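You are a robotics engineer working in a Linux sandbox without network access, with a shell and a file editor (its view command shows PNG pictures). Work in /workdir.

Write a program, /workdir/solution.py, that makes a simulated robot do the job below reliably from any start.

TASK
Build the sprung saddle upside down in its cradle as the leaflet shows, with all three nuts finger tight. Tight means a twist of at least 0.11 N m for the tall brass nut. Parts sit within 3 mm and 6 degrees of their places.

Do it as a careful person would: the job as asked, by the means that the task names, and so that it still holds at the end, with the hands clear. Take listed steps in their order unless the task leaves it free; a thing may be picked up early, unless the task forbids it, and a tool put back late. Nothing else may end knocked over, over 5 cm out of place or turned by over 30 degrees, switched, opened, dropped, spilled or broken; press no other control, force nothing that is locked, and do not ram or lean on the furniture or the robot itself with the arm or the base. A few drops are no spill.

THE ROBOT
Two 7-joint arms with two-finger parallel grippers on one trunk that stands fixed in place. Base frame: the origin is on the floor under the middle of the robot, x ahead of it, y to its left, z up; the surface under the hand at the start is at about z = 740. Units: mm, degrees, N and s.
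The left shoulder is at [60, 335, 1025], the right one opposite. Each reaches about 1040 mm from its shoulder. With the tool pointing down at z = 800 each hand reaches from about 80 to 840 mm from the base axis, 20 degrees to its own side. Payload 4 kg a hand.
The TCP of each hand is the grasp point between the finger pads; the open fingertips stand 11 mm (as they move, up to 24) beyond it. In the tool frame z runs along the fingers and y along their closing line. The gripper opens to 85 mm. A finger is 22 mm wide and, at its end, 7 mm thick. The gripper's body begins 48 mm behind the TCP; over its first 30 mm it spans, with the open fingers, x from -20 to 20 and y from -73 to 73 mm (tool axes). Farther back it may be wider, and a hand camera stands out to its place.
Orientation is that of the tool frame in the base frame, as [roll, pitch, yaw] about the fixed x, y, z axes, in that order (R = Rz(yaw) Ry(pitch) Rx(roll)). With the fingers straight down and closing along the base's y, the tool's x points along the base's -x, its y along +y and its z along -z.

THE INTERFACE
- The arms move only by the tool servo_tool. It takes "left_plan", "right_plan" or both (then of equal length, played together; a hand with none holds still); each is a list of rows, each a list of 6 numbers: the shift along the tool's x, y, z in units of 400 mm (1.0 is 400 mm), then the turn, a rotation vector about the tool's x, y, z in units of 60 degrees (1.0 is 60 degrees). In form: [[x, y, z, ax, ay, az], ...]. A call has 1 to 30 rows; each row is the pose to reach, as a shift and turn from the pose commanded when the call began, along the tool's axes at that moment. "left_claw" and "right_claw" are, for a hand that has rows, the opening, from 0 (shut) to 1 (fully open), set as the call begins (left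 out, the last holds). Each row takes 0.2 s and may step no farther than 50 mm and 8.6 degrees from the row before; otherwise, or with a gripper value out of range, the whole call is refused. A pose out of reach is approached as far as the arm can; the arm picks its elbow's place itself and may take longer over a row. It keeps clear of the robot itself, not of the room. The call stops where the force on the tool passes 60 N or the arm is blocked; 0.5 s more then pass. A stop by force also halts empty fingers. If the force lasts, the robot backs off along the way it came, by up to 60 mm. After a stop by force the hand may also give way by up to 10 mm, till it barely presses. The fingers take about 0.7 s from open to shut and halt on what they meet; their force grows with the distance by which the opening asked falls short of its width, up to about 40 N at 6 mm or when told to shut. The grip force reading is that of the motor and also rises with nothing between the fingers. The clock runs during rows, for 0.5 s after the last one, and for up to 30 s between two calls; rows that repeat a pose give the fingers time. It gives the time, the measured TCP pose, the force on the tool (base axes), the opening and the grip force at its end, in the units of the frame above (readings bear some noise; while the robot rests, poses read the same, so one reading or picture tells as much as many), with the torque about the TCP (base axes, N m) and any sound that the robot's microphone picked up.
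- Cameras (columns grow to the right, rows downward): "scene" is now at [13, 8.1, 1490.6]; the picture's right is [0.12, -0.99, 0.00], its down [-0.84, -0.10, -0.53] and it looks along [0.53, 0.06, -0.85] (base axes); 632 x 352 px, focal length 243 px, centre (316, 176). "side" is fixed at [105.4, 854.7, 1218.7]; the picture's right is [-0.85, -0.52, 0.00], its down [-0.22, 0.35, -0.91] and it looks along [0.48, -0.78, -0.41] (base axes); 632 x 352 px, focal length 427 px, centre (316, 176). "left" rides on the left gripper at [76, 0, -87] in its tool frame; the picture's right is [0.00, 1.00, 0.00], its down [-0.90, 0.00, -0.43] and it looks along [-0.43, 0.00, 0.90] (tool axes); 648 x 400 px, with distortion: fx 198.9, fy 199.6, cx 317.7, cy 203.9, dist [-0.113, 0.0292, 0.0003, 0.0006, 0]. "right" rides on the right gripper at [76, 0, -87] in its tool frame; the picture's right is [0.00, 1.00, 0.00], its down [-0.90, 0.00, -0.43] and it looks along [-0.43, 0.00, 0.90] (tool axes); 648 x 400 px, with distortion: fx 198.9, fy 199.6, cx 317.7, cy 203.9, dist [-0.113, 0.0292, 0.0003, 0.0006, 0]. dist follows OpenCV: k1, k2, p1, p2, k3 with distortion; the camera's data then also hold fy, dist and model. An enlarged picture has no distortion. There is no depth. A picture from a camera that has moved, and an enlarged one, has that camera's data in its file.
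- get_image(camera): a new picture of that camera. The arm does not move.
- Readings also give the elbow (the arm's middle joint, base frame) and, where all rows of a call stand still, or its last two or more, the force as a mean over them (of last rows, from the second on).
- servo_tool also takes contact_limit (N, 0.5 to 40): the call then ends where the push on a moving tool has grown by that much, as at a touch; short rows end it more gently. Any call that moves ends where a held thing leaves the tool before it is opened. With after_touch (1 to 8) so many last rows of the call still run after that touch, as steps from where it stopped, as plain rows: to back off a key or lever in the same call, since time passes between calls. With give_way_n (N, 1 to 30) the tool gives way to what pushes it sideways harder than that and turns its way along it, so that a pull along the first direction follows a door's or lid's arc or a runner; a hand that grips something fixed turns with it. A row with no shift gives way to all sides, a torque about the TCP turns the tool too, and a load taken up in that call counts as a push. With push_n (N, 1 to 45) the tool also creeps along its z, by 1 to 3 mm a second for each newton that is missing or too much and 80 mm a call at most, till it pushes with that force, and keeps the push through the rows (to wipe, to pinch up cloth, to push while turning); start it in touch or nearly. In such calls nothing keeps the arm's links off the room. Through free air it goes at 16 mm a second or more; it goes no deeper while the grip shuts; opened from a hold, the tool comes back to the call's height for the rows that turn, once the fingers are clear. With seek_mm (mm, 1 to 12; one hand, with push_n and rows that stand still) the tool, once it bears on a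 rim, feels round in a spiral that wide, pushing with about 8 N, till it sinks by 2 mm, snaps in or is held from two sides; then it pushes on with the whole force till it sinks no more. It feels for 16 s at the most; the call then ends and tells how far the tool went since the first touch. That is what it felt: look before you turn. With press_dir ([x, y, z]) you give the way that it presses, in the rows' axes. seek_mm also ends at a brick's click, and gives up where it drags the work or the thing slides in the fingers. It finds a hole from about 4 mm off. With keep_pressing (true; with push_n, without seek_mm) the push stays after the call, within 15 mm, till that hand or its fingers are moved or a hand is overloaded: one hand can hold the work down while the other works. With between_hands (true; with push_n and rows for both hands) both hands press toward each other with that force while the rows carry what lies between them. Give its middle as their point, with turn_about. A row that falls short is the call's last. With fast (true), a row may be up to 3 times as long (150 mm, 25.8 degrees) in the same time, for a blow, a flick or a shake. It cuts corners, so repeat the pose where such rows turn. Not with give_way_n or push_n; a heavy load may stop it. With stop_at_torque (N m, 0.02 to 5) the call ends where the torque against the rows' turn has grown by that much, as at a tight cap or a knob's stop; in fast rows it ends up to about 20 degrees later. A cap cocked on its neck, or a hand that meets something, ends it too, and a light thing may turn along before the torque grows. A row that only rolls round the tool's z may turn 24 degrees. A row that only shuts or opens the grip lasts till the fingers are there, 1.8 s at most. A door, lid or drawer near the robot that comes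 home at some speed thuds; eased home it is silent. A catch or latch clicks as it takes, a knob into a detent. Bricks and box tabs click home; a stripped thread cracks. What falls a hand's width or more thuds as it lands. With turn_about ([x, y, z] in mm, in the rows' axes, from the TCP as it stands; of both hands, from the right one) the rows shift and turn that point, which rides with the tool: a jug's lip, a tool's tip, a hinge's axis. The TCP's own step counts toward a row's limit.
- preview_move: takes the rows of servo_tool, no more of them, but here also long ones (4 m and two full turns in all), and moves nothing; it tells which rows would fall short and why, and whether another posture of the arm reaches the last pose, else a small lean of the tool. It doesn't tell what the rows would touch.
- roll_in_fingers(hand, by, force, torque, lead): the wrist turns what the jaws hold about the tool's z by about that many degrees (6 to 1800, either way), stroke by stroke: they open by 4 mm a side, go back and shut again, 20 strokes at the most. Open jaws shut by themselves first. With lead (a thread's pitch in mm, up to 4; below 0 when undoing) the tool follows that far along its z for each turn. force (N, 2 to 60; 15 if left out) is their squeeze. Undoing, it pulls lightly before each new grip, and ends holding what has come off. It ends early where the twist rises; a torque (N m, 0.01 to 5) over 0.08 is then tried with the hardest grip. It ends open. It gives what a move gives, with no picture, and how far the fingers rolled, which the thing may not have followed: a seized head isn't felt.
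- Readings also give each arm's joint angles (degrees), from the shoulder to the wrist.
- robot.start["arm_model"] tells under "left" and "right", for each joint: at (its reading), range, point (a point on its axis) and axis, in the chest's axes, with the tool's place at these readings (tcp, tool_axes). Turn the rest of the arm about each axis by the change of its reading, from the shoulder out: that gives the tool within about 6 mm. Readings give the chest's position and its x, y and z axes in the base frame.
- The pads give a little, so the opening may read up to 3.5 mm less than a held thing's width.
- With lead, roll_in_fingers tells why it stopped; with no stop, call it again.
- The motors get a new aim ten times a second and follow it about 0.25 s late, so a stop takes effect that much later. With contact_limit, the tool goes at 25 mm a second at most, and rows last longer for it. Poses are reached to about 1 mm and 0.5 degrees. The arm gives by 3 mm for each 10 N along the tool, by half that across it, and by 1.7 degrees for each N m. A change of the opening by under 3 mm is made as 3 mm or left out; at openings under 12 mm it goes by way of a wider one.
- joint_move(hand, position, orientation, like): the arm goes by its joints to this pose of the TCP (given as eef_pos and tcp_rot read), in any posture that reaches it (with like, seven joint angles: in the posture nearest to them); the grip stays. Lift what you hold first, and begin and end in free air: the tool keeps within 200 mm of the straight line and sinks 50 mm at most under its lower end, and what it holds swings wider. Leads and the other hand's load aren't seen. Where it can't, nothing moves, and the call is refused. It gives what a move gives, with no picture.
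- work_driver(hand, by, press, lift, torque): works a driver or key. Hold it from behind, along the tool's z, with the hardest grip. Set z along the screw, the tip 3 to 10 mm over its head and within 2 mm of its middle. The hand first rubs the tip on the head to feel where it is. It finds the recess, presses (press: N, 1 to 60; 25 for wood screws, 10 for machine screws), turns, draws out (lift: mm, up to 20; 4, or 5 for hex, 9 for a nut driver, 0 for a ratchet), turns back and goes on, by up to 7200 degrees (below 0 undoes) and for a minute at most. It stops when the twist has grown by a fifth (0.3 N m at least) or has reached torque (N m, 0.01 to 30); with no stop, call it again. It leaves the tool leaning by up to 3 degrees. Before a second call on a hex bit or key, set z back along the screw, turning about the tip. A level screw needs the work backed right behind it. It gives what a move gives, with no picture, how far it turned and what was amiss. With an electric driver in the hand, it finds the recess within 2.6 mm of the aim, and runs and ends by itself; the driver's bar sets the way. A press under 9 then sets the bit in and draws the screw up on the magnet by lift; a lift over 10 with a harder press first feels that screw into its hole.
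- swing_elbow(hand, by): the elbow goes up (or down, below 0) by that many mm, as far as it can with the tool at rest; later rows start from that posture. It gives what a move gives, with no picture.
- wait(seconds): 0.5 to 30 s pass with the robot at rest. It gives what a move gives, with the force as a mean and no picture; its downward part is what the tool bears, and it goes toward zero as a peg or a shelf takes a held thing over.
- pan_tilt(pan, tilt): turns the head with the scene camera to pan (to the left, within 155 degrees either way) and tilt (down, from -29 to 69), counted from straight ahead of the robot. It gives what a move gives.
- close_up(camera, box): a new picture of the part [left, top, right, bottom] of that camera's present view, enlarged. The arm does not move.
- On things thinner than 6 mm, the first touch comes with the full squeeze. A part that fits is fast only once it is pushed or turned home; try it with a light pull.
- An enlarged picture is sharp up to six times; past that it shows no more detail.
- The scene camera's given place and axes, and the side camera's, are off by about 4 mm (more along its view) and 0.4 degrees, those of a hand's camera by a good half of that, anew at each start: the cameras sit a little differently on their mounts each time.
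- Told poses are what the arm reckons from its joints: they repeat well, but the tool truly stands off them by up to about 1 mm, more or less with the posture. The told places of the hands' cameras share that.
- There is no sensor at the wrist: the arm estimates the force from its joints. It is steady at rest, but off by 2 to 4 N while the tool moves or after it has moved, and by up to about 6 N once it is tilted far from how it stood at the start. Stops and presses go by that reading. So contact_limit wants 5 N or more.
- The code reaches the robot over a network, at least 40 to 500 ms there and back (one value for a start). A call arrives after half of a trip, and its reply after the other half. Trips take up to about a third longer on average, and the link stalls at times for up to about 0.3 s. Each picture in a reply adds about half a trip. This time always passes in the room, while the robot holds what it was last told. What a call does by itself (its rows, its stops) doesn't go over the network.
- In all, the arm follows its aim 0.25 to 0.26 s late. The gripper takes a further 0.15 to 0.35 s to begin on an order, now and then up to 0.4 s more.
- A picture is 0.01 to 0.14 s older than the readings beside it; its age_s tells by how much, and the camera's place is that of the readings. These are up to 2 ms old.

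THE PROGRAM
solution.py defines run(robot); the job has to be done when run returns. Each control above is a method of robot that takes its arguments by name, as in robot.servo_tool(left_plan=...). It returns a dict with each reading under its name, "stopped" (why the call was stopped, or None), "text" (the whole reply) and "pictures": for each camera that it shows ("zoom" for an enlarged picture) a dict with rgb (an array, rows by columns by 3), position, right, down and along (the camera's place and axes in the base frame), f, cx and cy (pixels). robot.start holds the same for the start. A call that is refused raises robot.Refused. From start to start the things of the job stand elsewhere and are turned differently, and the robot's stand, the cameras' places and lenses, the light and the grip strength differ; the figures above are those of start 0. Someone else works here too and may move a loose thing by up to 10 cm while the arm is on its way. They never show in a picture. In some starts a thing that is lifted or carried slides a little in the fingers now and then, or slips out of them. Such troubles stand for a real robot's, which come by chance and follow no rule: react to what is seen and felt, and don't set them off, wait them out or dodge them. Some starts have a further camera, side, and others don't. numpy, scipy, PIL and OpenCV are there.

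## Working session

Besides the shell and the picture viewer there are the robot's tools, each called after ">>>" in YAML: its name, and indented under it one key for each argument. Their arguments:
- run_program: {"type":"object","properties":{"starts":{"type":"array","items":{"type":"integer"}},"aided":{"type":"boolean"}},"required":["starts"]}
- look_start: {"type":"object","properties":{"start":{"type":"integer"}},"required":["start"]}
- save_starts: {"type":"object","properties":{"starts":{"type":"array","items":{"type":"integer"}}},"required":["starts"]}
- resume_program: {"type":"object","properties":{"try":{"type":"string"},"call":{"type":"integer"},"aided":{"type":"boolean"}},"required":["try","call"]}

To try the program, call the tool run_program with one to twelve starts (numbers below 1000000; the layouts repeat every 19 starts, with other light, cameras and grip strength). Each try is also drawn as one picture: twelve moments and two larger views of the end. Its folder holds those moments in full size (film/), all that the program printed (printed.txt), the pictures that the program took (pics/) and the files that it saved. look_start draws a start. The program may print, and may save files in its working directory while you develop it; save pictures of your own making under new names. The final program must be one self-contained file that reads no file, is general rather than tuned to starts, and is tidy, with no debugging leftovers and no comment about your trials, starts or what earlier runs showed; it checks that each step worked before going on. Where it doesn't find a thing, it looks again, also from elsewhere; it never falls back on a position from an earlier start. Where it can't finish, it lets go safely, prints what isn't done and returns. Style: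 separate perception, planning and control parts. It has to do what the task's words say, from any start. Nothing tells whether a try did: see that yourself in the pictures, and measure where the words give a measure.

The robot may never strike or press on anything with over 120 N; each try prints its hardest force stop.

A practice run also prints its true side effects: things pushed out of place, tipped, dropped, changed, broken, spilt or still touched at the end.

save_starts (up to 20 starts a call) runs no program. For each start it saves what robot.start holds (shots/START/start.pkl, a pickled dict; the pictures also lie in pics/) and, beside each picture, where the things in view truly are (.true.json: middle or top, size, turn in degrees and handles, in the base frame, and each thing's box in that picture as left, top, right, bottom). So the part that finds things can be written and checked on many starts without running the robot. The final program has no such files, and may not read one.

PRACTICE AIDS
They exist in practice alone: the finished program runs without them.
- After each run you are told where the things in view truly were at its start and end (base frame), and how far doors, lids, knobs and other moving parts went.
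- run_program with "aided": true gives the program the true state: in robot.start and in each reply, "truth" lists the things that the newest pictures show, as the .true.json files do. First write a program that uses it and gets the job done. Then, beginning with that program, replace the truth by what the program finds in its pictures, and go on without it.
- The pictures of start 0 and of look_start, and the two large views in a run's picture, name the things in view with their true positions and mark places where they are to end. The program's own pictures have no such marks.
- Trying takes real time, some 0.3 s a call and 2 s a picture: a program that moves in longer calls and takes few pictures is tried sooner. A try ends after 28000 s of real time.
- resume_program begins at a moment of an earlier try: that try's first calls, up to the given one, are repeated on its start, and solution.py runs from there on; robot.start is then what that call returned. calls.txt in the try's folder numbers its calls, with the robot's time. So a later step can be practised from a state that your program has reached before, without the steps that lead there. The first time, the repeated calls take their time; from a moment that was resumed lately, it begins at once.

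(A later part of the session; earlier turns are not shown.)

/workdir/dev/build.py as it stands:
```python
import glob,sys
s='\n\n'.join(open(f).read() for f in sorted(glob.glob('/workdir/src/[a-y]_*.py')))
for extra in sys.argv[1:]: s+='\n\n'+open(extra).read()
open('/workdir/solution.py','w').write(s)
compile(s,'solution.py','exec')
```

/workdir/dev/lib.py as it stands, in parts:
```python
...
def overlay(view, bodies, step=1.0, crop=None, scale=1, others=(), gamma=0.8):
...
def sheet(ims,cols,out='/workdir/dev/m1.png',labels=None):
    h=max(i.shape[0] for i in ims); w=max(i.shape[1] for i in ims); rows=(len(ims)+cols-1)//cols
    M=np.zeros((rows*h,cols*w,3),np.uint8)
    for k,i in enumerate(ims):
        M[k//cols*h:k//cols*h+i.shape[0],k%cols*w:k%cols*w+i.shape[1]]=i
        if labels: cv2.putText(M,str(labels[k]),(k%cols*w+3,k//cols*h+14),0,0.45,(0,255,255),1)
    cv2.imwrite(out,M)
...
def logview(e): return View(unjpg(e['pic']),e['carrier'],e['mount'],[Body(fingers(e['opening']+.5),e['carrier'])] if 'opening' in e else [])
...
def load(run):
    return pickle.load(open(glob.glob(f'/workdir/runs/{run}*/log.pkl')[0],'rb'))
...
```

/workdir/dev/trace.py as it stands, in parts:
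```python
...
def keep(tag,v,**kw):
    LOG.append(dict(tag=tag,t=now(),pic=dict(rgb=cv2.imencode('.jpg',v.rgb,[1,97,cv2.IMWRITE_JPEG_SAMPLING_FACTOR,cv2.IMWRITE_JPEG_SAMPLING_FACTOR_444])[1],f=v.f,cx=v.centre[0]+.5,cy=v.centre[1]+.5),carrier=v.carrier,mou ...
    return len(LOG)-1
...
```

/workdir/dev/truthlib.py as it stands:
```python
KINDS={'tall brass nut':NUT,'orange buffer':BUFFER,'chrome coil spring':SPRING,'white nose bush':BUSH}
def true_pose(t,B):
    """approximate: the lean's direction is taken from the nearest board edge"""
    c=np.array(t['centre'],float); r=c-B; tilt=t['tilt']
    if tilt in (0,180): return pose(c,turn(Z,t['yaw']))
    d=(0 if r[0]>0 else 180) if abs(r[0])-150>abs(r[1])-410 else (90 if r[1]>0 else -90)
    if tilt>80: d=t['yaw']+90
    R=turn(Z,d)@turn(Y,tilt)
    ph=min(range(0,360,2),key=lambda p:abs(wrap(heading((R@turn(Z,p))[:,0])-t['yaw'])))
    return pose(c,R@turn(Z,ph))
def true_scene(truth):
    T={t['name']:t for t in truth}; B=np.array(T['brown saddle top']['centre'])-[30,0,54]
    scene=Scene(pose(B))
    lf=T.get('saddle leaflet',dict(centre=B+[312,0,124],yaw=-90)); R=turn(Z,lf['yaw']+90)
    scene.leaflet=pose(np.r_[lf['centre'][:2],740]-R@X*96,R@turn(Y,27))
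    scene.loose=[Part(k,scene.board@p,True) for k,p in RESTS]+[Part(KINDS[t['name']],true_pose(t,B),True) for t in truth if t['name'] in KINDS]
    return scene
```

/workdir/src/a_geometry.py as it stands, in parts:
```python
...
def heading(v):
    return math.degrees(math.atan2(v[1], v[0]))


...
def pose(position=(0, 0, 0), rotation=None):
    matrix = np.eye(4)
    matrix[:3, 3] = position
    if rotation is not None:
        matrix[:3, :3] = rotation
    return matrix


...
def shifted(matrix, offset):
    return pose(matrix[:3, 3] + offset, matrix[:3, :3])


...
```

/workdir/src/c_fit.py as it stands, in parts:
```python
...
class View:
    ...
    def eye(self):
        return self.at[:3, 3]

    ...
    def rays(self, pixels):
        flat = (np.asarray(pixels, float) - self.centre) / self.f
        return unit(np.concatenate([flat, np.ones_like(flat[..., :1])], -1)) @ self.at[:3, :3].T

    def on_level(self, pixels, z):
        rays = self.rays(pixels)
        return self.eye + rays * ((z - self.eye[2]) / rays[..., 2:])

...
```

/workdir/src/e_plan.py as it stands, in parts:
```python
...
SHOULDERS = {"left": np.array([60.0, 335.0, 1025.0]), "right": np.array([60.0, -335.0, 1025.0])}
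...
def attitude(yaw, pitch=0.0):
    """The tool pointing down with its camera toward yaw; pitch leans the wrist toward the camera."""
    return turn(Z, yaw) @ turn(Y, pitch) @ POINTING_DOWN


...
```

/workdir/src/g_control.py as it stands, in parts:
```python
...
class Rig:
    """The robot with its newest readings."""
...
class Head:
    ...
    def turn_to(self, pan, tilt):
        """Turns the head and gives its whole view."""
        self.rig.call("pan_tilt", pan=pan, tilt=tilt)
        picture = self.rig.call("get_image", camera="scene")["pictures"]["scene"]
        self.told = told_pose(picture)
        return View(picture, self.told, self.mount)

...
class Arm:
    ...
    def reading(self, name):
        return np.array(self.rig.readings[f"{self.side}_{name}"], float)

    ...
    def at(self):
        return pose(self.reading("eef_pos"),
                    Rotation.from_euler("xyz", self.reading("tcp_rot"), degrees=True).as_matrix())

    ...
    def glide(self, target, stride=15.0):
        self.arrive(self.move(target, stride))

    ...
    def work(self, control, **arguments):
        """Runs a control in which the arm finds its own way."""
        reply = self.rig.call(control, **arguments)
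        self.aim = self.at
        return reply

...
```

>>> run_program:
  starts: [42,19,20,21]
  aided: true

```text
start 42: the program ran to its end; ended at 21 s after 14 calls; force stops 0; side effects: none; picture: runs/018_start42/film.png
truly, at the start (base frame, mm): black spring seat middle [575.0, -115.0, 765.0], turned -90.0 degrees; orange buffer middle [619.0, -247.0, 767.0], turned -140.0 degrees; chrome coil spring middle [357.0, -66.0, 772.0], turned 51.0 degrees; silver spring cap middle [575.0, -190.0, 764.0], turned -90.0 degrees; black spring seat middle [505.0, -115.0, 765.0], turned -90.0 degrees; orange buffer middle [413.0, -127.0, 767.0], turned 45.0 degrees; chrome coil spring middle [439.0, -351.0, 763.0], turned 21.0 degrees; silver spring cap middle [505.0, -190.0, 764.0], turned -90.0 degrees; white nose bush middle [357.0, -6.0, 760.0], turned -129.0 degrees; black rail frame middle [450.0, 340.0, 780.0], turned 0.0 degrees; red reflector bracket middle [455.0, 480.0, 778.0], turned -90.0 degrees; tall brass nut middle [427.0, -216.0, 754.0], turned -144.0 degrees; tall brass nut middle [368.0, -152.0, 754.0], turned -99.0 degrees; brown saddle top middle [505.0, 95.0, 803.0], turned -90.0 degrees; saddle job board middle [475.0, 95.0, 768.0], turned -90.0 degrees; saddle leaflet middle [793.0, 131.0, 873.0], turned -106.0 degrees
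truly, at the end (base frame, mm): black spring seat middle [575.0, -115.0, 765.0], turned -90.0 degrees; orange buffer middle [619.0, -247.0, 767.0], turned -140.0 degrees; chrome coil spring middle [357.0, -66.0, 772.0], turned 51.0 degrees; silver spring cap middle [575.0, -190.0, 764.0], turned -90.0 degrees; black spring seat middle [505.0, -115.0, 765.0], turned -90.0 degrees; orange buffer middle [413.0, -127.0, 767.0], turned 45.0 degrees; chrome coil spring middle [439.0, -351.0, 763.0], turned 21.0 degrees; silver spring cap middle [505.0, -190.0, 764.0], turned -90.0 degrees; white nose bush middle [357.0, -6.0, 760.0], turned -129.0 degrees; black rail frame middle [450.0, 340.0, 780.0], turned 0.0 degrees; red reflector bracket middle [455.0, 480.0, 778.0], turned -90.0 degrees; tall brass nut middle [766.0, -187.0, 745.0], turned -100.0 degrees; tall brass nut middle [427.0, -216.0, 754.0], turned -144.0 degrees; tall brass nut middle [368.0, -152.0, 754.0], turned -99.0 degrees
right start [ 503.4 -374.2 1011.8] [ 227.  -246.  1401.9] [  29.    25.6   52.6   89.1  -20.8   75.5 -153.9]
left start [ 453.9   71.3 1102.2] [ 215.1  275.8 1412. ] [ 21.1  23.3 -19.7  68.2   7.6  89.8 140.6]
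right [ 484.1 -378.2 1129.6] [ 188.1 -268.9 1421.2] [  28.7   19.    52.6   74.5  -15.    93.3 -150.5]
right [ 405.3 -396.6 1130.2] [  99.9 -314.9 1442.9] [  30.9    5.2   47.5   87.1   -4.1   89.2 -123.6]
right [ 326.5 -414.2 1129.7] [  14.1 -368.  1441. ] [ 32.9  -8.7  42.8  97.    6.   89.2 -99.7]
right [ 247.8 -432.4 1130. ] [ -65.8 -444.1 1410.2] [ 39.8 -24.4  40.  103.8  15.5  94.9 -78.5]
   7.0    !! servo_tool ['the right upper arm leant on something, up to 8 N'] elbows [215.1, 275.8, 1412.0] [-125.1, -522.9, 1349.9]
right [ 169.8 -450.4 1129.6] [-125.1 -522.9 1349.9] [ 44.9 -39.9  32.5 108.   21.1 105.7 -58.6]
  10.2    !! swing_elbow ['the right upper arm leant on something, up to 10 N'] elbows [215.1, 275.8, 1412.0] [-80.8, -261.9, 1415.1]
  10.2    * swing_elbow {'hand': 'right', 'by': 200} -> None  z 1129.6 F [-1.1, 1.3, 0.4] w 85.1 ['the right upper arm leant on something, up to 10 N']
right raised [ 170.4 -450.3 1129.6] [ -80.8 -261.9 1415.1] [-27.6 -22.   11.  107.4   4.   94.2  -8. ]
left [ 424.4  110.5 1129.5] [ 171.   296.  1428.9] [ 19.7  16.2 -15.9  72.7   4.1  91.7 121.5]
left [ 385.1  163.5 1130.4] [ 111.   320.  1442.1] [ 17.5   7.2 -11.   83.4   1.3  89.3  97. ]
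left [ 346.2  215.7 1130.1] [  53.9  337.  1444.8] [14.3 -0.9 -7.  91.9 -0.1 88.6 72.7]
left [ 306.5  267.  1129.8] [   1.2  344.9 1441.2] [ 9.  -8.3 -3.9 98.6 -0.8 89.4 50.2]
left [ 267.8  319.6 1129.7] [ -46.9  338.  1432. ] [  1.2 -14.7  -0.6 103.3  -0.4  91.2  29.7]
left [ 227.7  371.6 1129.8] [ -80.1  315.  1421. ] [ -8.4 -19.6   3.6 106.3   1.   93.4  12.2]
left [ 188.9  423.7 1129.6] [ -91.1  282.9 1415.1] [-19.1 -22.2   9.3 107.5   3.3  94.5  -3. ]
left [ 169.8  450.  1129.8] [ -86.   270.2 1415.1] [-24.5 -22.2  12.8 107.4   4.6  94.5  -9.6]
left raised [ 169.8  450.  1129.8] [ -86.   270.2 1415.1] [-24.5 -22.2  12.8 107.4   4.6  94.5  -9.6]
  21.0 END real 9

start 19: the program ran to its end; ended at 25 s after 18 calls; force stops 0; side effects: none; picture: runs/018_start19/film.png
truly, at the start (base frame, mm): black spring seat middle [625.0, -115.0, 765.0], turned -90.0 degrees; orange buffer middle [388.0, 57.0, 767.0], turned -4.0 degrees; chrome coil spring middle [362.0, -105.0, 769.0], turned 72.0 degrees; silver spring cap middle [625.0, -190.0, 764.0], turned -90.0 degrees; black spring seat middle [555.0, -115.0, 765.0], turned -90.0 degrees; orange buffer middle [400.0, -167.0, 767.0], turned 150.0 degrees; chrome coil spring middle [443.0, -380.0, 763.0], turned 80.0 degrees; silver spring cap middle [555.0, -190.0, 764.0], turned -90.0 degrees; white nose bush middle [640.0, -364.0, 751.0], turned -25.0 degrees; black rail frame middle [500.0, 340.0, 780.0], turned 0.0 degrees; red reflector bracket middle [505.0, 480.0, 778.0], turned -90.0 degrees; tall brass nut middle [649.0, -298.0, 754.0], turned 105.0 degrees; tall brass nut middle [496.0, -86.0, 754.0], turned -149.0 degrees; tall brass nut middle [484.0, -235.0, 754.0],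 turned -132.0 degrees; brown saddle top middle [555.0, 95.0, 803.0], turned -90.0 degrees; saddle job board middle [525.0, 95.0, 768.0], turned -90.0 degrees
truly, at the end (base frame, mm): black spring seat middle [625.0, -115.0, 765.0], turned -90.0 degrees; orange buffer middle [388.0, 57.0, 767.0], turned -4.0 degrees; chrome coil spring middle [362.0, -105.0, 769.0], turned 72.0 degrees; silver spring cap middle [625.0, -190.0, 764.0], turned -90.0 degrees; black spring seat middle [555.0, -115.0, 765.0], turned -90.0 degrees; orange buffer middle [400.0, -167.0, 767.0], turned 150.0 degrees; chrome coil spring middle [443.0, -380.0, 763.0], turned 80.0 degrees; silver spring cap middle [555.0, -190.0, 764.0], turned -90.0 degrees; white nose bush middle [640.0, -364.0, 751.0], turned -25.0 degrees; black rail frame middle [500.0, 340.0, 780.0], turned 0.0 degrees; red reflector bracket middle [505.0, 480.0, 778.0], turned -90.0 degrees; tall brass nut middle [649.0, -298.0, 754.0], turned 105.0 degrees; tall brass nut middle [496.0, -86.0, 754.0], turned -149.0 degrees; tall brass nut middle [484.0, -235.0, 754.0], turned -132.0 degrees
right start [ 475.1 -263.8 1009.8] [ 245.1 -469.9 1376.1] [-34.8  34.2 -72.   91.2  33.1  79.  139.2]
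left start [ 515.9  170.6 1023.2] [ 266.   351.8 1390.9] [ -4.3  30.1 -39.4  77.6  18.9  78.9 145.1]
right [ 474.9 -264.  1130.3] [ 223.  -448.  1394.9] [-33.1  29.3 -74.3  72.7  28.4  97.5 145. ]
right [ 432.8 -289.9 1129.6] [ 150.  -428.  1424.1] [-43.2  19.1 -70.1  80.8  18.3  92.2 123.4]
right [ 390.9 -315.2 1130.1] [  80.9 -376.  1443.1] [-54.8   7.6 -65.   87.5   7.   89.1 107.6]
right [ 349.1 -341.1 1130.4] [  36.  -300.1 1444. ] [-64.   -4.3 -55.5  93.2  -3.5  89.1  94.9]
right [ 306.8 -367.1 1130.3] [  24.9 -226.1 1431. ] [-75.3 -14.4 -48.   97.9 -10.8  91.7  83. ]
right [ 264.3 -391.9 1130.2] [  37.1 -176.9 1416. ] [-83.9 -21.  -40.2 101.6 -13.4  94.7  68.3]
right [ 222.6 -418.3 1129.8] [  62.9 -149.  1405. ] [-93.  -25.  -33.4 104.4 -13.5  96.6  53.2]
right [ 180.4 -443.9 1129.8] [ 105.1 -142.1 1399.1] [-105.4  -26.9  -28.8  106.1  -13.    97.9   38.8]
right [ 169.6 -450.4 1129.6] [ 113.  -144.1 1399.1] [-107.7  -26.9  -27.6  106.4  -12.5   97.8   34.8]
  13.7    * swing_elbow {'hand': 'right', 'by': 200} -> None  z 1129.6 F [0.4, 1.9, -0.6] w 85.2 []
right raised [ 169.6 -450.4 1129.6] [  28. -171. 1413.] [-80.5 -22.4 -16.6 106.6  -6.5  94.9  18.5]
left [ 504.1  179.9 1129.9] [ 238.1  347.1 1406.1] [ -3.4  25.7 -38.9  63.4  15.8  95.5 141.5]
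left [ 456.3  219.  1129.7] [ 171.  352. 1430.] [ -8.   16.  -33.1  75.    8.7  91.3 117.1]
left [ 408.5  257.6 1129.4] [ 107.   345.9 1443. ] [-11.9   7.1 -27.2  84.4   3.3  89.2  94.6]
left [ 360.9  295.9 1130. ] [  48.1  332.1 1444.8] [-16.2  -1.2 -21.7  92.2  -0.4  88.8  72.9]
left [ 313.   334.3 1129.6] [  -2.1  311.1 1441.1] [-21.9  -8.6 -16.5  98.4  -2.5  89.5  52.8]
left [ 265.6  373.2 1129.5] [ -34.1  282.9 1431.9] [-29.3 -14.3 -11.4 102.7  -3.1  91.5  34.1]
left [ 217.7  411.3 1129.6] [ -48.2  245.9 1423. ] [-40.3 -18.8  -7.2 105.7  -2.5  93.3  18.1]
left [ 170.2  449.4 1129.8] [ -41.9  217.1 1416.9] [-50.  -21.1  -0.8 107.1  -0.6  93.9   2.8]
left raised [ 170.2  449.4 1129.8] [ -41.9  217.1 1416.9] [-50.  -21.1  -0.8 107.1  -0.6  93.9   2.8]
  24.5 END real 11

start 20: the program ran to its end; ended at 25 s after 17 calls; force stops 0; side effects: none; picture: runs/018_start20/film.png
truly, at the start (base frame, mm): black spring seat middle [525.0, -115.0, 765.0], turned -90.0 degrees; orange buffer middle [243.0, -257.0, 758.0], turned -93.0 degrees; chrome coil spring middle [280.0, -71.0, 772.0], turned -10.0 degrees; silver spring cap middle [525.0, -190.0, 764.0], turned -90.0 degrees; black spring seat middle [455.0, -115.0, 765.0], turned -90.0 degrees; orange buffer middle [425.0, -359.0, 758.0], turned -2.0 degrees; chrome coil spring middle [320.0, -268.0, 772.0], turned -146.0 degrees; silver spring cap middle [455.0, -190.0, 764.0], turned -90.0 degrees; white nose bush middle [563.0, -314.0, 760.0], turned 60.0 degrees; black rail frame middle [400.0, 340.0, 780.0], turned 0.0 degrees; red reflector bracket middle [405.0, 480.0, 778.0], turned -90.0 degrees; tall brass nut middle [584.0, -192.0, 749.0], turned -143.0 degrees; tall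 brass nut middle [628.0, -141.0, 745.0], turned 44.0 degrees; tall brass nut middle [460.0, -256.0, 754.0], turned 59.0 degrees; brown saddle top middle [455.0, 95.0, 803.0], turned -90.0 degrees; saddle job board middle [425.0, 95.0, 768.0], turned -90.0 degrees
truly, at the end (base frame, mm): black spring seat middle [525.0, -115.0, 765.0], turned -90.0 degrees; orange buffer middle [243.0, -257.0, 758.0], turned -93.0 degrees; chrome coil spring middle [280.0, -71.0, 772.0], turned -10.0 degrees; silver spring cap middle [525.0, -190.0, 764.0], turned -90.0 degrees; black spring seat middle [455.0, -115.0, 765.0], turned -90.0 degrees; orange buffer middle [425.0, -359.0, 758.0], turned -2.0 degrees; chrome coil spring middle [320.0, -268.0, 772.0], turned -146.0 degrees; silver spring cap middle [455.0, -190.0, 764.0], turned -90.0 degrees; white nose bush middle [563.0, -314.0, 760.0], turned 60.0 degrees; black rail frame middle [400.0, 340.0, 780.0], turned 0.0 degrees; red reflector bracket middle [405.0, 480.0, 778.0], turned -90.0 degrees; tall brass nut middle [584.0, -192.0, 749.0], turned -143.0 degrees; tall brass nut middle [628.0, -141.0, 745.0], turned 44.0 degrees; tall brass nut middle [460.0, -256.0, 754.0], turned 59.0 degrees
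right start [ 472.2 -269.  1064.9] [ 236.  -476.9 1378. ] [-37.4  33.9 -79.1  84.2  33.2  88.7 139.5]
left start [ 441.3  129.1 1100.8] [ 199.  328. 1422.] [  3.6  19.8 -35.8  76.1  11.4  87.8 141.7]
right [ 450.5 -282.3 1130.3] [ 191.1 -458.  1403.9] [-41.   26.5 -78.1  77.5  26.   95.8 131.2]
right [ 409.7 -306.8 1130.4] [ 118.9 -425.1 1431.1] [-52.9  16.1 -74.7  84.2  15.6  91.5 112.1]
right [ 367.7 -332.1 1130.5] [  52.3 -338.  1446.1] [-72.1   1.6 -71.9  90.6   1.4  88.8 102. ]
right [ 326.6 -356.4 1130.2] [  37.  -234.1 1434.1] [-81.3 -12.8 -57.5  95.6 -10.8  91.3  94.7]
right [ 283.8 -381.7 1130.1] [  47.  -173.8 1415.9] [-88.  -21.1 -46.2 100.1 -15.3  94.5  81.9]
right [ 243.  -406.2 1130. ] [  78.9 -141.1 1399.9] [-97.8 -26.3 -38.9 103.2 -16.5  97.6  68.1]
right [ 200.9 -431.5 1130.2] [ 121.2 -132.  1391.1] [-109.   -29.   -33.2  105.3  -15.9   99.4   53.4]
right [ 169.3 -450.2 1130.3] [ 153.1 -140.9 1388.8] [-117.9  -29.5  -30.8  106.1  -14.7   99.7   41.6]
  13.5    * swing_elbow {'hand': 'right', 'by': 200} -> None  z 1130.3 F [-2.4, -0.7, 1.7] w 85.2 []
right raised [ 169.7 -450.1 1130.3] [  21.8 -175.  1414. ] [-78.3 -22.1 -16.  106.4  -5.9  95.   16.8]
left [ 413.5  162.6 1129.5] [ 152.  334. 1435.] [  1.2  13.1 -31.6  78.3   6.7  90.8 124.3]
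left [ 375.6  206.4 1129.3] [  89.8  336.9 1445.1] [ -2.6   4.5 -26.   87.    2.   88.9 101.8]
left [ 338.   250.7 1129.9] [  33.9  333.  1445. ] [ -7.   -3.2 -21.   94.   -1.1  88.9  80.2]
left [ 301.2  295.  1129.8] [ -14.   319.1 1439.2] [-13.1  -9.9 -16.4  99.4  -2.8  89.9  59.8]
left [ 263.3  339.1 1129.6] [ -48.8  295.  1429.9] [-20.8 -15.6 -11.4 103.5  -3.3  91.6  41.1]
left [ 225.7  384.1 1129.3] [ -63.   260.9 1420.9] [-31.6 -19.5  -7.6 106.   -2.5  93.3  24.7]
left [ 188.4  428.1 1130.2] [ -57.7  233.8 1416.9] [-41.4 -21.2  -1.6 107.1  -0.8  94.1   9.1]
left [ 169.7  450.3 1130.2] [ -48.   225.  1418.1] [-46.4 -21.    1.2 107.    0.1  94.    1.1]
left raised [ 169.7  450.3 1130.2] [ -48.   225.  1418.1] [-46.4 -21.    1.2 107.    0.1  94.    1.1]
  24.5 END real 11

start 21: the program ran to its end; ended at 23 s after 17 calls; force stops 0; side effects: none; picture: runs/018_start21/film.png
truly, at the start (base frame, mm): black spring seat middle [525.0, -165.0, 765.0], turned -90.0 degrees; orange buffer middle [249.0, -48.0, 751.0], turned -95.0 degrees; chrome coil spring middle [393.0, -162.0, 772.0], turned -76.0 degrees; silver spring cap middle [525.0, -240.0, 764.0], turned -90.0 degrees; black spring seat middle [455.0, -165.0, 765.0], turned -90.0 degrees; orange buffer middle [251.0, 157.0, 758.0], turned 117.0 degrees; chrome coil spring middle [468.0, -383.0, 768.0], turned 1.0 degrees; silver spring cap middle [455.0, -240.0, 764.0], turned -90.0 degrees; white nose bush middle [455.0, -329.0, 760.0], turned 161.0 degrees; black rail frame middle [400.0, 290.0, 780.0], turned 0.0 degrees; red reflector bracket middle [405.0, 430.0, 778.0], turned -90.0 degrees; tall brass nut middle [251.0, -356.0, 745.0], turned 74.0 degrees; tall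 brass nut middle [698.0, -283.0, 745.0], turned 24.0 degrees; tall brass nut middle [311.0, -118.0, 754.0], turned 145.0 degrees; saddle leaflet middle [736.0, 24.0, 873.0], turned -96.0 degrees; brown saddle top middle [455.0, 45.0, 803.0], turned -90.0 degrees
truly, at the end (base frame, mm): black spring seat middle [525.0, -165.0, 765.0], turned -90.0 degrees; orange buffer middle [249.0, -48.0, 751.0], turned -95.0 degrees; chrome coil spring middle [393.0, -162.0, 772.0], turned -76.0 degrees; silver spring cap middle [525.0, -240.0, 764.0], turned -90.0 degrees; black spring seat middle [455.0, -165.0, 765.0], turned -90.0 degrees; orange buffer middle [251.0, 157.0, 758.0], turned 117.0 degrees; chrome coil spring middle [468.0, -383.0, 768.0], turned 1.0 degrees; silver spring cap middle [455.0, -240.0, 764.0], turned -90.0 degrees; white nose bush middle [455.0, -329.0, 760.0], turned 161.0 degrees; black rail frame middle [400.0, 290.0, 780.0], turned 0.0 degrees; red reflector bracket middle [405.0, 430.0, 778.0], turned -90.0 degrees; tall brass nut middle [251.0, -356.0, 745.0], turned 74.0 degrees; tall brass nut middle [698.0, -283.0, 745.0], turned 24.0 degrees; tall brass nut middle [311.0, -118.0, 754.0], turned 145.0 degrees
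right start [ 440.3 -320.2 1089.9] [ 186.  -506.  1386.2] [-51.4  31.7 -87.9  86.6  31.7  91.7 144.9]
left start [ 541.6   52.9 1065.1] [ 295.1  248.9 1364.1] [ 20.4  36.5 -21.1  53.6  12.4  91.6 142.6]
right [ 421.4 -329.6 1130.4] [ 146. -482. 1408.] [-56.7  25.4 -87.6  82.9  25.7  95.  136.1]
right [ 384.2 -347.8 1129.6] [  80.9 -433.2 1431.9] [-72.5  15.3 -87.5  88.4  15.4  90.7 118.3]
right [ 347.1 -365.6 1130.3] [  32. -390. 1441.] [-103.3    9.8 -106.3   93.1    9.3   89.4   98.7]
right [ 309.4 -383.5 1129.8] [  -4.  -414.9 1432.1] [-119.    15.2 -122.7   97.3   12.6   90.9   66.4]
right [ 271.8 -401.3 1130.2] [ -41.9 -417.7 1423.9] [-132.5   19.2 -133.3  100.7   13.8   92.5   37.7]
right [ 234.5 -418.5 1129.3] [ -78.1 -399.  1416.9] [-147.1   21.9 -141.3  103.5   13.6   93.9   12.9]
right [ 196.9 -437.  1129.5] [-115.  -403.  1400.9] [-152.3   27.1 -143.5  105.5   15.7   96.3  -15.4]
right [ 169.5 -450.3 1129.7] [-138.2 -405.  1388.9] [-154.7   30.5 -143.9  106.2   17.6   98.8  -36.9]
  12.5    * swing_elbow {'hand': 'right', 'by': 200} -> None  z 1129.7 F [0.2, 2.1, 0.7] w 85.1 []
right raised [ 169.8 -450.  1129.7] [-119.2 -332.  1405.9] [-173.8   25.5 -149.3  106.4   12.9   95.9  -23.1]
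left [ 515.8   80.2 1129.5] [ 264.2  263.1 1386. ] [ 19.8  31.  -19.   50.8   9.7  99.3 129.6]
left [ 464.5  135.7 1129.5] [ 192.   295.8 1423. ] [ 16.6  19.1 -13.8  68.5   4.6  92.4 103.6]
left [ 413.3  189.8 1130.1] [ 124.   319.3 1441.1] [14.3  9.  -8.6 81.3  1.3 89.4 79.1]
left [ 361.8  245.  1130. ] [  58.1  336.  1445.9] [11.  -0.3 -4.2 91.4 -0.2 88.4 55.6]
left [ 310.6  299.5 1129.6] [  -3.1  340.9 1441.1] [ 5.5 -8.6 -1.  98.9 -0.2 89.5 32.7]
left [ 258.8  353.7 1130. ] [ -56.   330.  1428.9] [ -2.9 -16.    2.8 104.2   0.8  91.5  13.7]
left [ 207.9  409.2 1129.7] [ -86.9  301.1 1418. ] [-13.2 -21.    8.8 107.    2.8  93.7  -1.1]
left [ 169.7  449.9 1129.5] [ -90.1  275.9 1413.8] [-21.7 -22.5  13.9 107.4   5.2  94.6 -11.6]
left raised [ 169.7  449.9 1129.5] [ -90.1  275.9 1413.8] [-21.7 -22.5  13.9 107.4   5.2  94.6 -11.6]
  23.4 END real 11
```

```bash
cd /workdir/runs; ls -l --time-style=full-iso 018*/printed.txt 018*/solution.py
```

```text
-rw-r--r-- 1 agent agent  2159 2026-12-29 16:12:43.832381399 +0000 018_start19/printed.txt
-rw-r--r-- 1 agent agent 95197 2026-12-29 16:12:31.134997275 +0000 018_start19/solution.py
-rw-r--r-- 1 agent agent  2064 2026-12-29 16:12:43.424381384 +0000 018_start20/printed.txt
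-rw-r--r-- 1 agent agent 95197 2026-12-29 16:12:30.392996769 +0000 018_start20/solution.py
-rw-r--r-- 1 agent agent  2076 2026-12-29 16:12:43.540381389 +0000 018_start21/printed.txt
-rw-r--r-- 1 agent agent 95197 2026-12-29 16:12:31.403160709 +0000 018_start21/solution.py
-rw-r--r-- 1 agent agent  2092 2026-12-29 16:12:41.888381328 +0000 018_start42/printed.txt
-rw-r--r-- 1 agent agent 95197 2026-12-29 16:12:30.984937793 +0000 018_start42/solution.py
```

```bash
cd /workdir/dev; cat > x_room.py <<'E'
def _run(robot):
    rig=Rig(robot)
    for side,like in (('right',[15,5,0,88,0,88,0]),('left',[-15,5,0,88,0,88,0])):
        a=rig.arms[side]; p=np.array([370,math.copysign(400,SHOULDERS[side][1]),1130.]); home=pose(p,attitude(heading(p-SHOULDERS[side])))
        a.glide(shifted(a.at,Z*max(0,1130-a.at[2,3])),40)
        r=a.work('joint_move',hand=side,position=p.tolist(),like=like,orientation=Rotation.from_matrix(home[:3,:3]).as_euler('xyz',degrees=True).tolist())
        print(side,a.at[:3,3],a.reading('elbow'),a.reading('joint angles'))
    for pan,tilt in ((0,55),(-60,20),(-120,20),(120,20),(60,20),(-100,50)):
        keep('room',rig.head.turn_to(pan,tilt))
E
python3 build.py trace.py x_room.py
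```

```text
(no output)
```

>>> run_program:
  starts: [42,27]
  aided: true

```text
start 42: the program ran to its end; ended at 33 s after 16 calls; force stops 0; side effects: none; picture: runs/019_start42/film.png
truly, at the start (base frame, mm): black spring seat middle [575.0, -115.0, 765.0], turned -90.0 degrees; orange buffer middle [619.0, -247.0, 767.0], turned -140.0 degrees; chrome coil spring middle [357.0, -66.0, 772.0], turned 51.0 degrees; silver spring cap middle [575.0, -190.0, 764.0], turned -90.0 degrees; black spring seat middle [505.0, -115.0, 765.0], turned -90.0 degrees; orange buffer middle [413.0, -127.0, 767.0], turned 45.0 degrees; chrome coil spring middle [439.0, -351.0, 763.0], turned 21.0 degrees; silver spring cap middle [505.0, -190.0, 764.0], turned -90.0 degrees; white nose bush middle [357.0, -6.0, 760.0], turned -129.0 degrees; black rail frame middle [450.0, 340.0, 780.0], turned 0.0 degrees; red reflector bracket middle [455.0, 480.0, 778.0], turned -90.0 degrees; tall brass nut middle [427.0, -216.0, 754.0], turned -144.0 degrees; tall brass nut middle [368.0, -152.0, 754.0], turned -99.0 degrees; brown saddle top middle [505.0, 95.0, 803.0], turned -90.0 degrees; saddle job board middle [475.0, 95.0, 768.0], turned -90.0 degrees; saddle leaflet middle [793.0, 131.0, 873.0], turned -106.0 degrees
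truly, at the end (base frame, mm): black spring seat middle [575.0, -115.0, 765.0], turned -90.0 degrees; orange buffer middle [619.0, -247.0, 767.0], turned -140.0 degrees; chrome coil spring middle [357.0, -66.0, 772.0], turned 51.0 degrees; silver spring cap middle [575.0, -190.0, 764.0], turned -90.0 degrees; black spring seat middle [505.0, -115.0, 765.0], turned -90.0 degrees; orange buffer middle [413.0, -127.0, 767.0], turned 45.0 degrees; chrome coil spring middle [439.0, -351.0, 763.0], turned 21.0 degrees; silver spring cap middle [505.0, -190.0, 764.0], turned -90.0 degrees; white nose bush middle [357.0, -6.0, 760.0], turned -129.0 degrees; black rail frame middle [450.0, 340.0, 780.0], turned 0.0 degrees; red reflector bracket middle [455.0, 480.0, 778.0], turned -90.0 degrees; tall brass nut middle [427.0, -216.0, 754.0], turned -144.0 degrees; tall brass nut middle [368.0, -152.0, 754.0], turned -99.0 degrees
  10.1    * joint_move {'hand': 'right', 'position': [370.0, -400.0, 1130.0], 'like': [15, 5, 0, 88, 0, 88, 0], 'orientation': [180.0, 0.0, -11.84207611532777]} -> None  z 1130.1 F [-0.4, 0.8, 1.0] w 85.1 []
right [ 369.6 -400.2 1130.1] [  61.9 -336.2 1446. ] [11.9 -0.2 25.  91.2  0.1 89.   1.1]
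  18.9    * joint_move {'hand': 'left', 'position': [370.0, 400.0, 1130.0], 'like': [-15, 5, 0, 88, 0, 88, 0], 'orientation': [180.0, 0.0, 11.84207611532777]} -> None  z 1130.0 F [-1.5, -1.2, 0.6] w 85.1 []
left [ 370.1  400.6 1130. ] [  63.9  336.1 1445.8] [-9.5  0.6  3.6 90.5 -0.1 89.1  1.2]
  33.2 END real 17

start 27: the program ran to its end; ended at 35 s after 16 calls; force stops 0; side effects: none; picture: runs/019_start27/film.png
truly, at the start (base frame, mm): black spring seat middle [525.0, -65.0, 765.0], turned -90.0 degrees; orange buffer middle [305.0, -155.0, 767.0], turned -157.0 degrees; chrome coil spring middle [669.0, -219.0, 763.0], turned -175.0 degrees; silver spring cap middle [525.0, -140.0, 764.0], turned -90.0 degrees; black spring seat middle [455.0, -65.0, 765.0], turned -90.0 degrees; orange buffer middle [416.0, -330.0, 758.0], turned -81.0 degrees; chrome coil spring middle [303.0, 146.0, 772.0], turned -2.0 degrees; silver spring cap middle [455.0, -140.0, 764.0], turned -90.0 degrees; white nose bush middle [696.0, -154.0, 751.0], turned 147.0 degrees; black rail frame middle [400.0, 390.0, 780.0], turned 0.0 degrees; red reflector bracket middle [405.0, 530.0, 778.0], turned -90.0 degrees; tall brass nut middle [471.0, -319.0, 745.0], turned 147.0 degrees; tall brass nut middle [371.0, -193.0, 754.0], turned -79.0 degrees; tall brass nut middle [286.0, -20.0, 754.0], turned 138.0 degrees; brown saddle top middle [455.0, 145.0, 803.0], turned -90.0 degrees; saddle job board middle [425.0, 145.0, 768.0], turned -90.0 degrees
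truly, at the end (base frame, mm): black spring seat middle [525.0, -65.0, 765.0], turned -90.0 degrees; orange buffer middle [305.0, -155.0, 767.0], turned -157.0 degrees; chrome coil spring middle [669.0, -219.0, 763.0], turned -175.0 degrees; silver spring cap middle [525.0, -140.0, 764.0], turned -90.0 degrees; black spring seat middle [455.0, -65.0, 765.0], turned -90.0 degrees; orange buffer middle [416.0, -330.0, 758.0], turned -81.0 degrees; chrome coil spring middle [303.0, 146.0, 772.0], turned -2.0 degrees; silver spring cap middle [455.0, -140.0, 764.0], turned -90.0 degrees; white nose bush middle [696.0, -154.0, 751.0], turned 147.0 degrees; black rail frame middle [400.0, 390.0, 780.0], turned 0.0 degrees; red reflector bracket middle [405.0, 530.0, 778.0], turned -90.0 degrees; tall brass nut middle [471.0, -319.0, 745.0], turned 147.0 degrees; tall brass nut middle [371.0, -193.0, 754.0], turned -79.0 degrees; tall brass nut middle [286.0, -20.0, 754.0], turned 138.0 degrees
   9.8    * joint_move {'hand': 'right', 'position': [370.0, -400.0, 1130.0], 'like': [15, 5, 0, 88, 0, 88, 0], 'orientation': [180.0, 0.0, -11.84207611532777]} -> None  z 1129.9 F [1.7, 2.4, 0.0] w 85.1 []
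right [ 369.6 -400.3 1129.9] [  63.1 -335.7 1445.9] [-7.2  0.4  5.8 90.7  0.1 89.1  1.1]
  19.9    * joint_move {'hand': 'left', 'position': [370.0, 400.0, 1130.0], 'like': [-15, 5, 0, 88, 0, 88, 0], 'orientation': [180.0, 0.0, 11.84207611532777]} -> None  z 1130.1 F [1.3, -0.1, -0.2] w 85.1 []
left [ 370.   400.  1130.1] [  63.1  337.  1446.1] [-23.7   1.  -10.7  90.1   0.   89.2   1.3]
  34.6 END real 18
```

```bash
cd /workdir/dev; python3 - <<'E'
exec(open('lib.py').read())
ims=[overlay(logview(e),[],scale=.68) for r in ('019_start42','019_start27') for e in load(r)]
sheet(ims,3)
E
```

```text
(no output)
```

View /workdir/dev/m1.png

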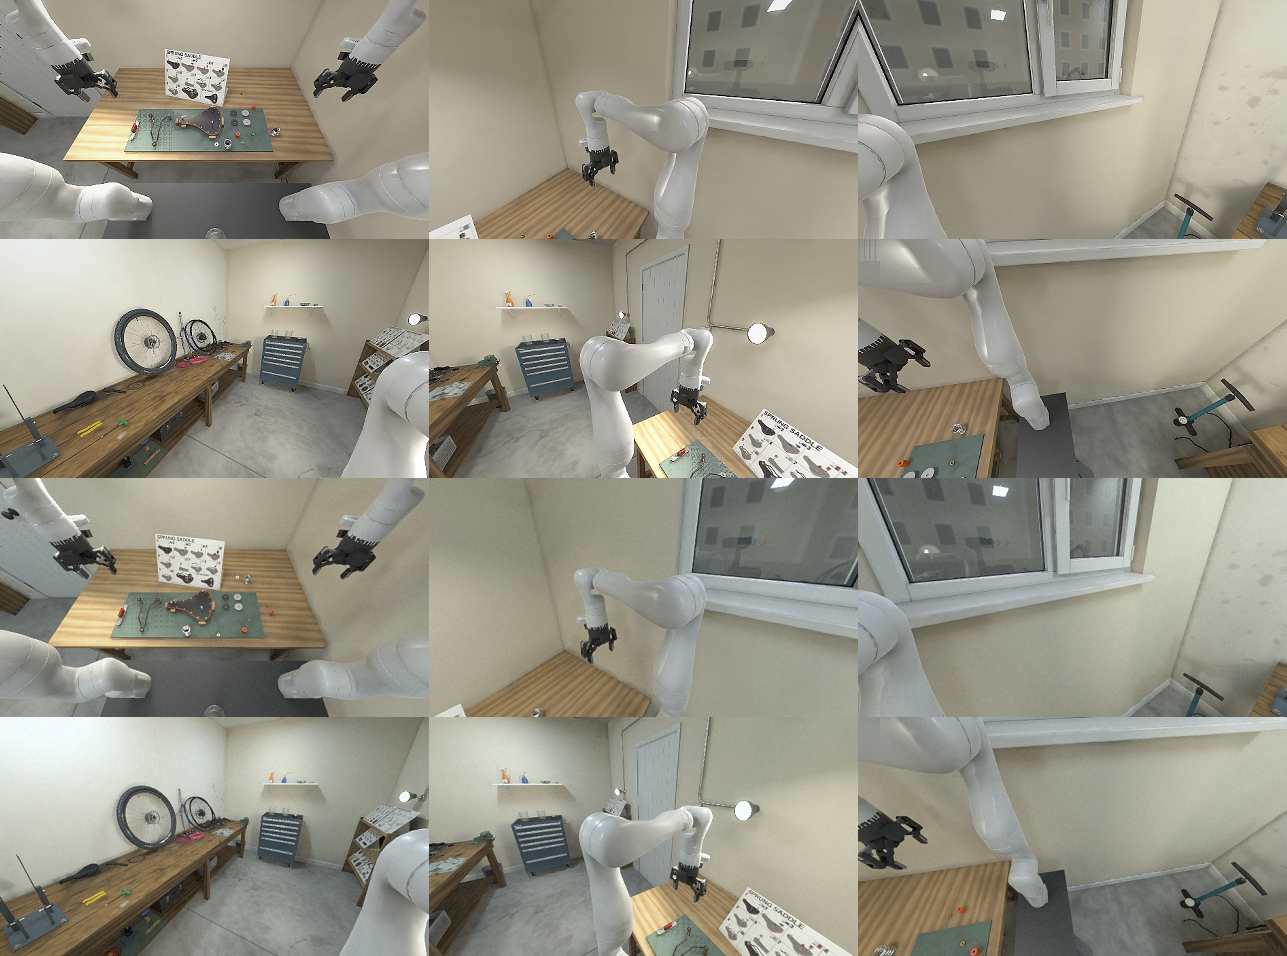

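```bash
cd /workdir/dev; python3 - <<'E'
exec(open('lib.py').read())
A=load('019_start42'); B=load('019_start27')
sheet([overlay(logview(e),[],scale=1) for e in (A[1],B[1],A[5],B[5])],2)
def tri(va,pa,vb,pb,off):
    M=np.zeros((3,3)); r=np.zeros(3)
    for e,d in ((va.eye,va.rays(pa)),(vb.eye+off,vb.rays(pb))):
        P=np.eye(3)-np.outer(d,d); M+=P; r+=P@e
    return np.linalg.solve(M,r)
v=logview(A[5])
for p in ((300,249),(500,215)): print('floor',v.on_level(p,0))
for y in (-560,-600,-650):
    v=logview(A[1]); d=v.rays((334,153)); print(y,v.eye+d*(y-v.eye[1])/d[1])
    v=logview(B[1]); d=v.rays((347,163)); print(y+50,v.eye+d*(y+50-v.eye[1])/d[1])
E
```

```text
floor [ -59.8 -659.5    0. ]
floor [-1666.55  -654.59     0.  ]
-560 [ 213.58 -560.   1416.35]
-510 [ 157.81 -510.   1410.48]
-600 [ 232.17 -600.   1405.43]
-550 [ 173.37 -550.   1397.74]
-650 [ 255.42 -650.   1391.77]
-600 [ 192.82 -600.   1381.82]
```

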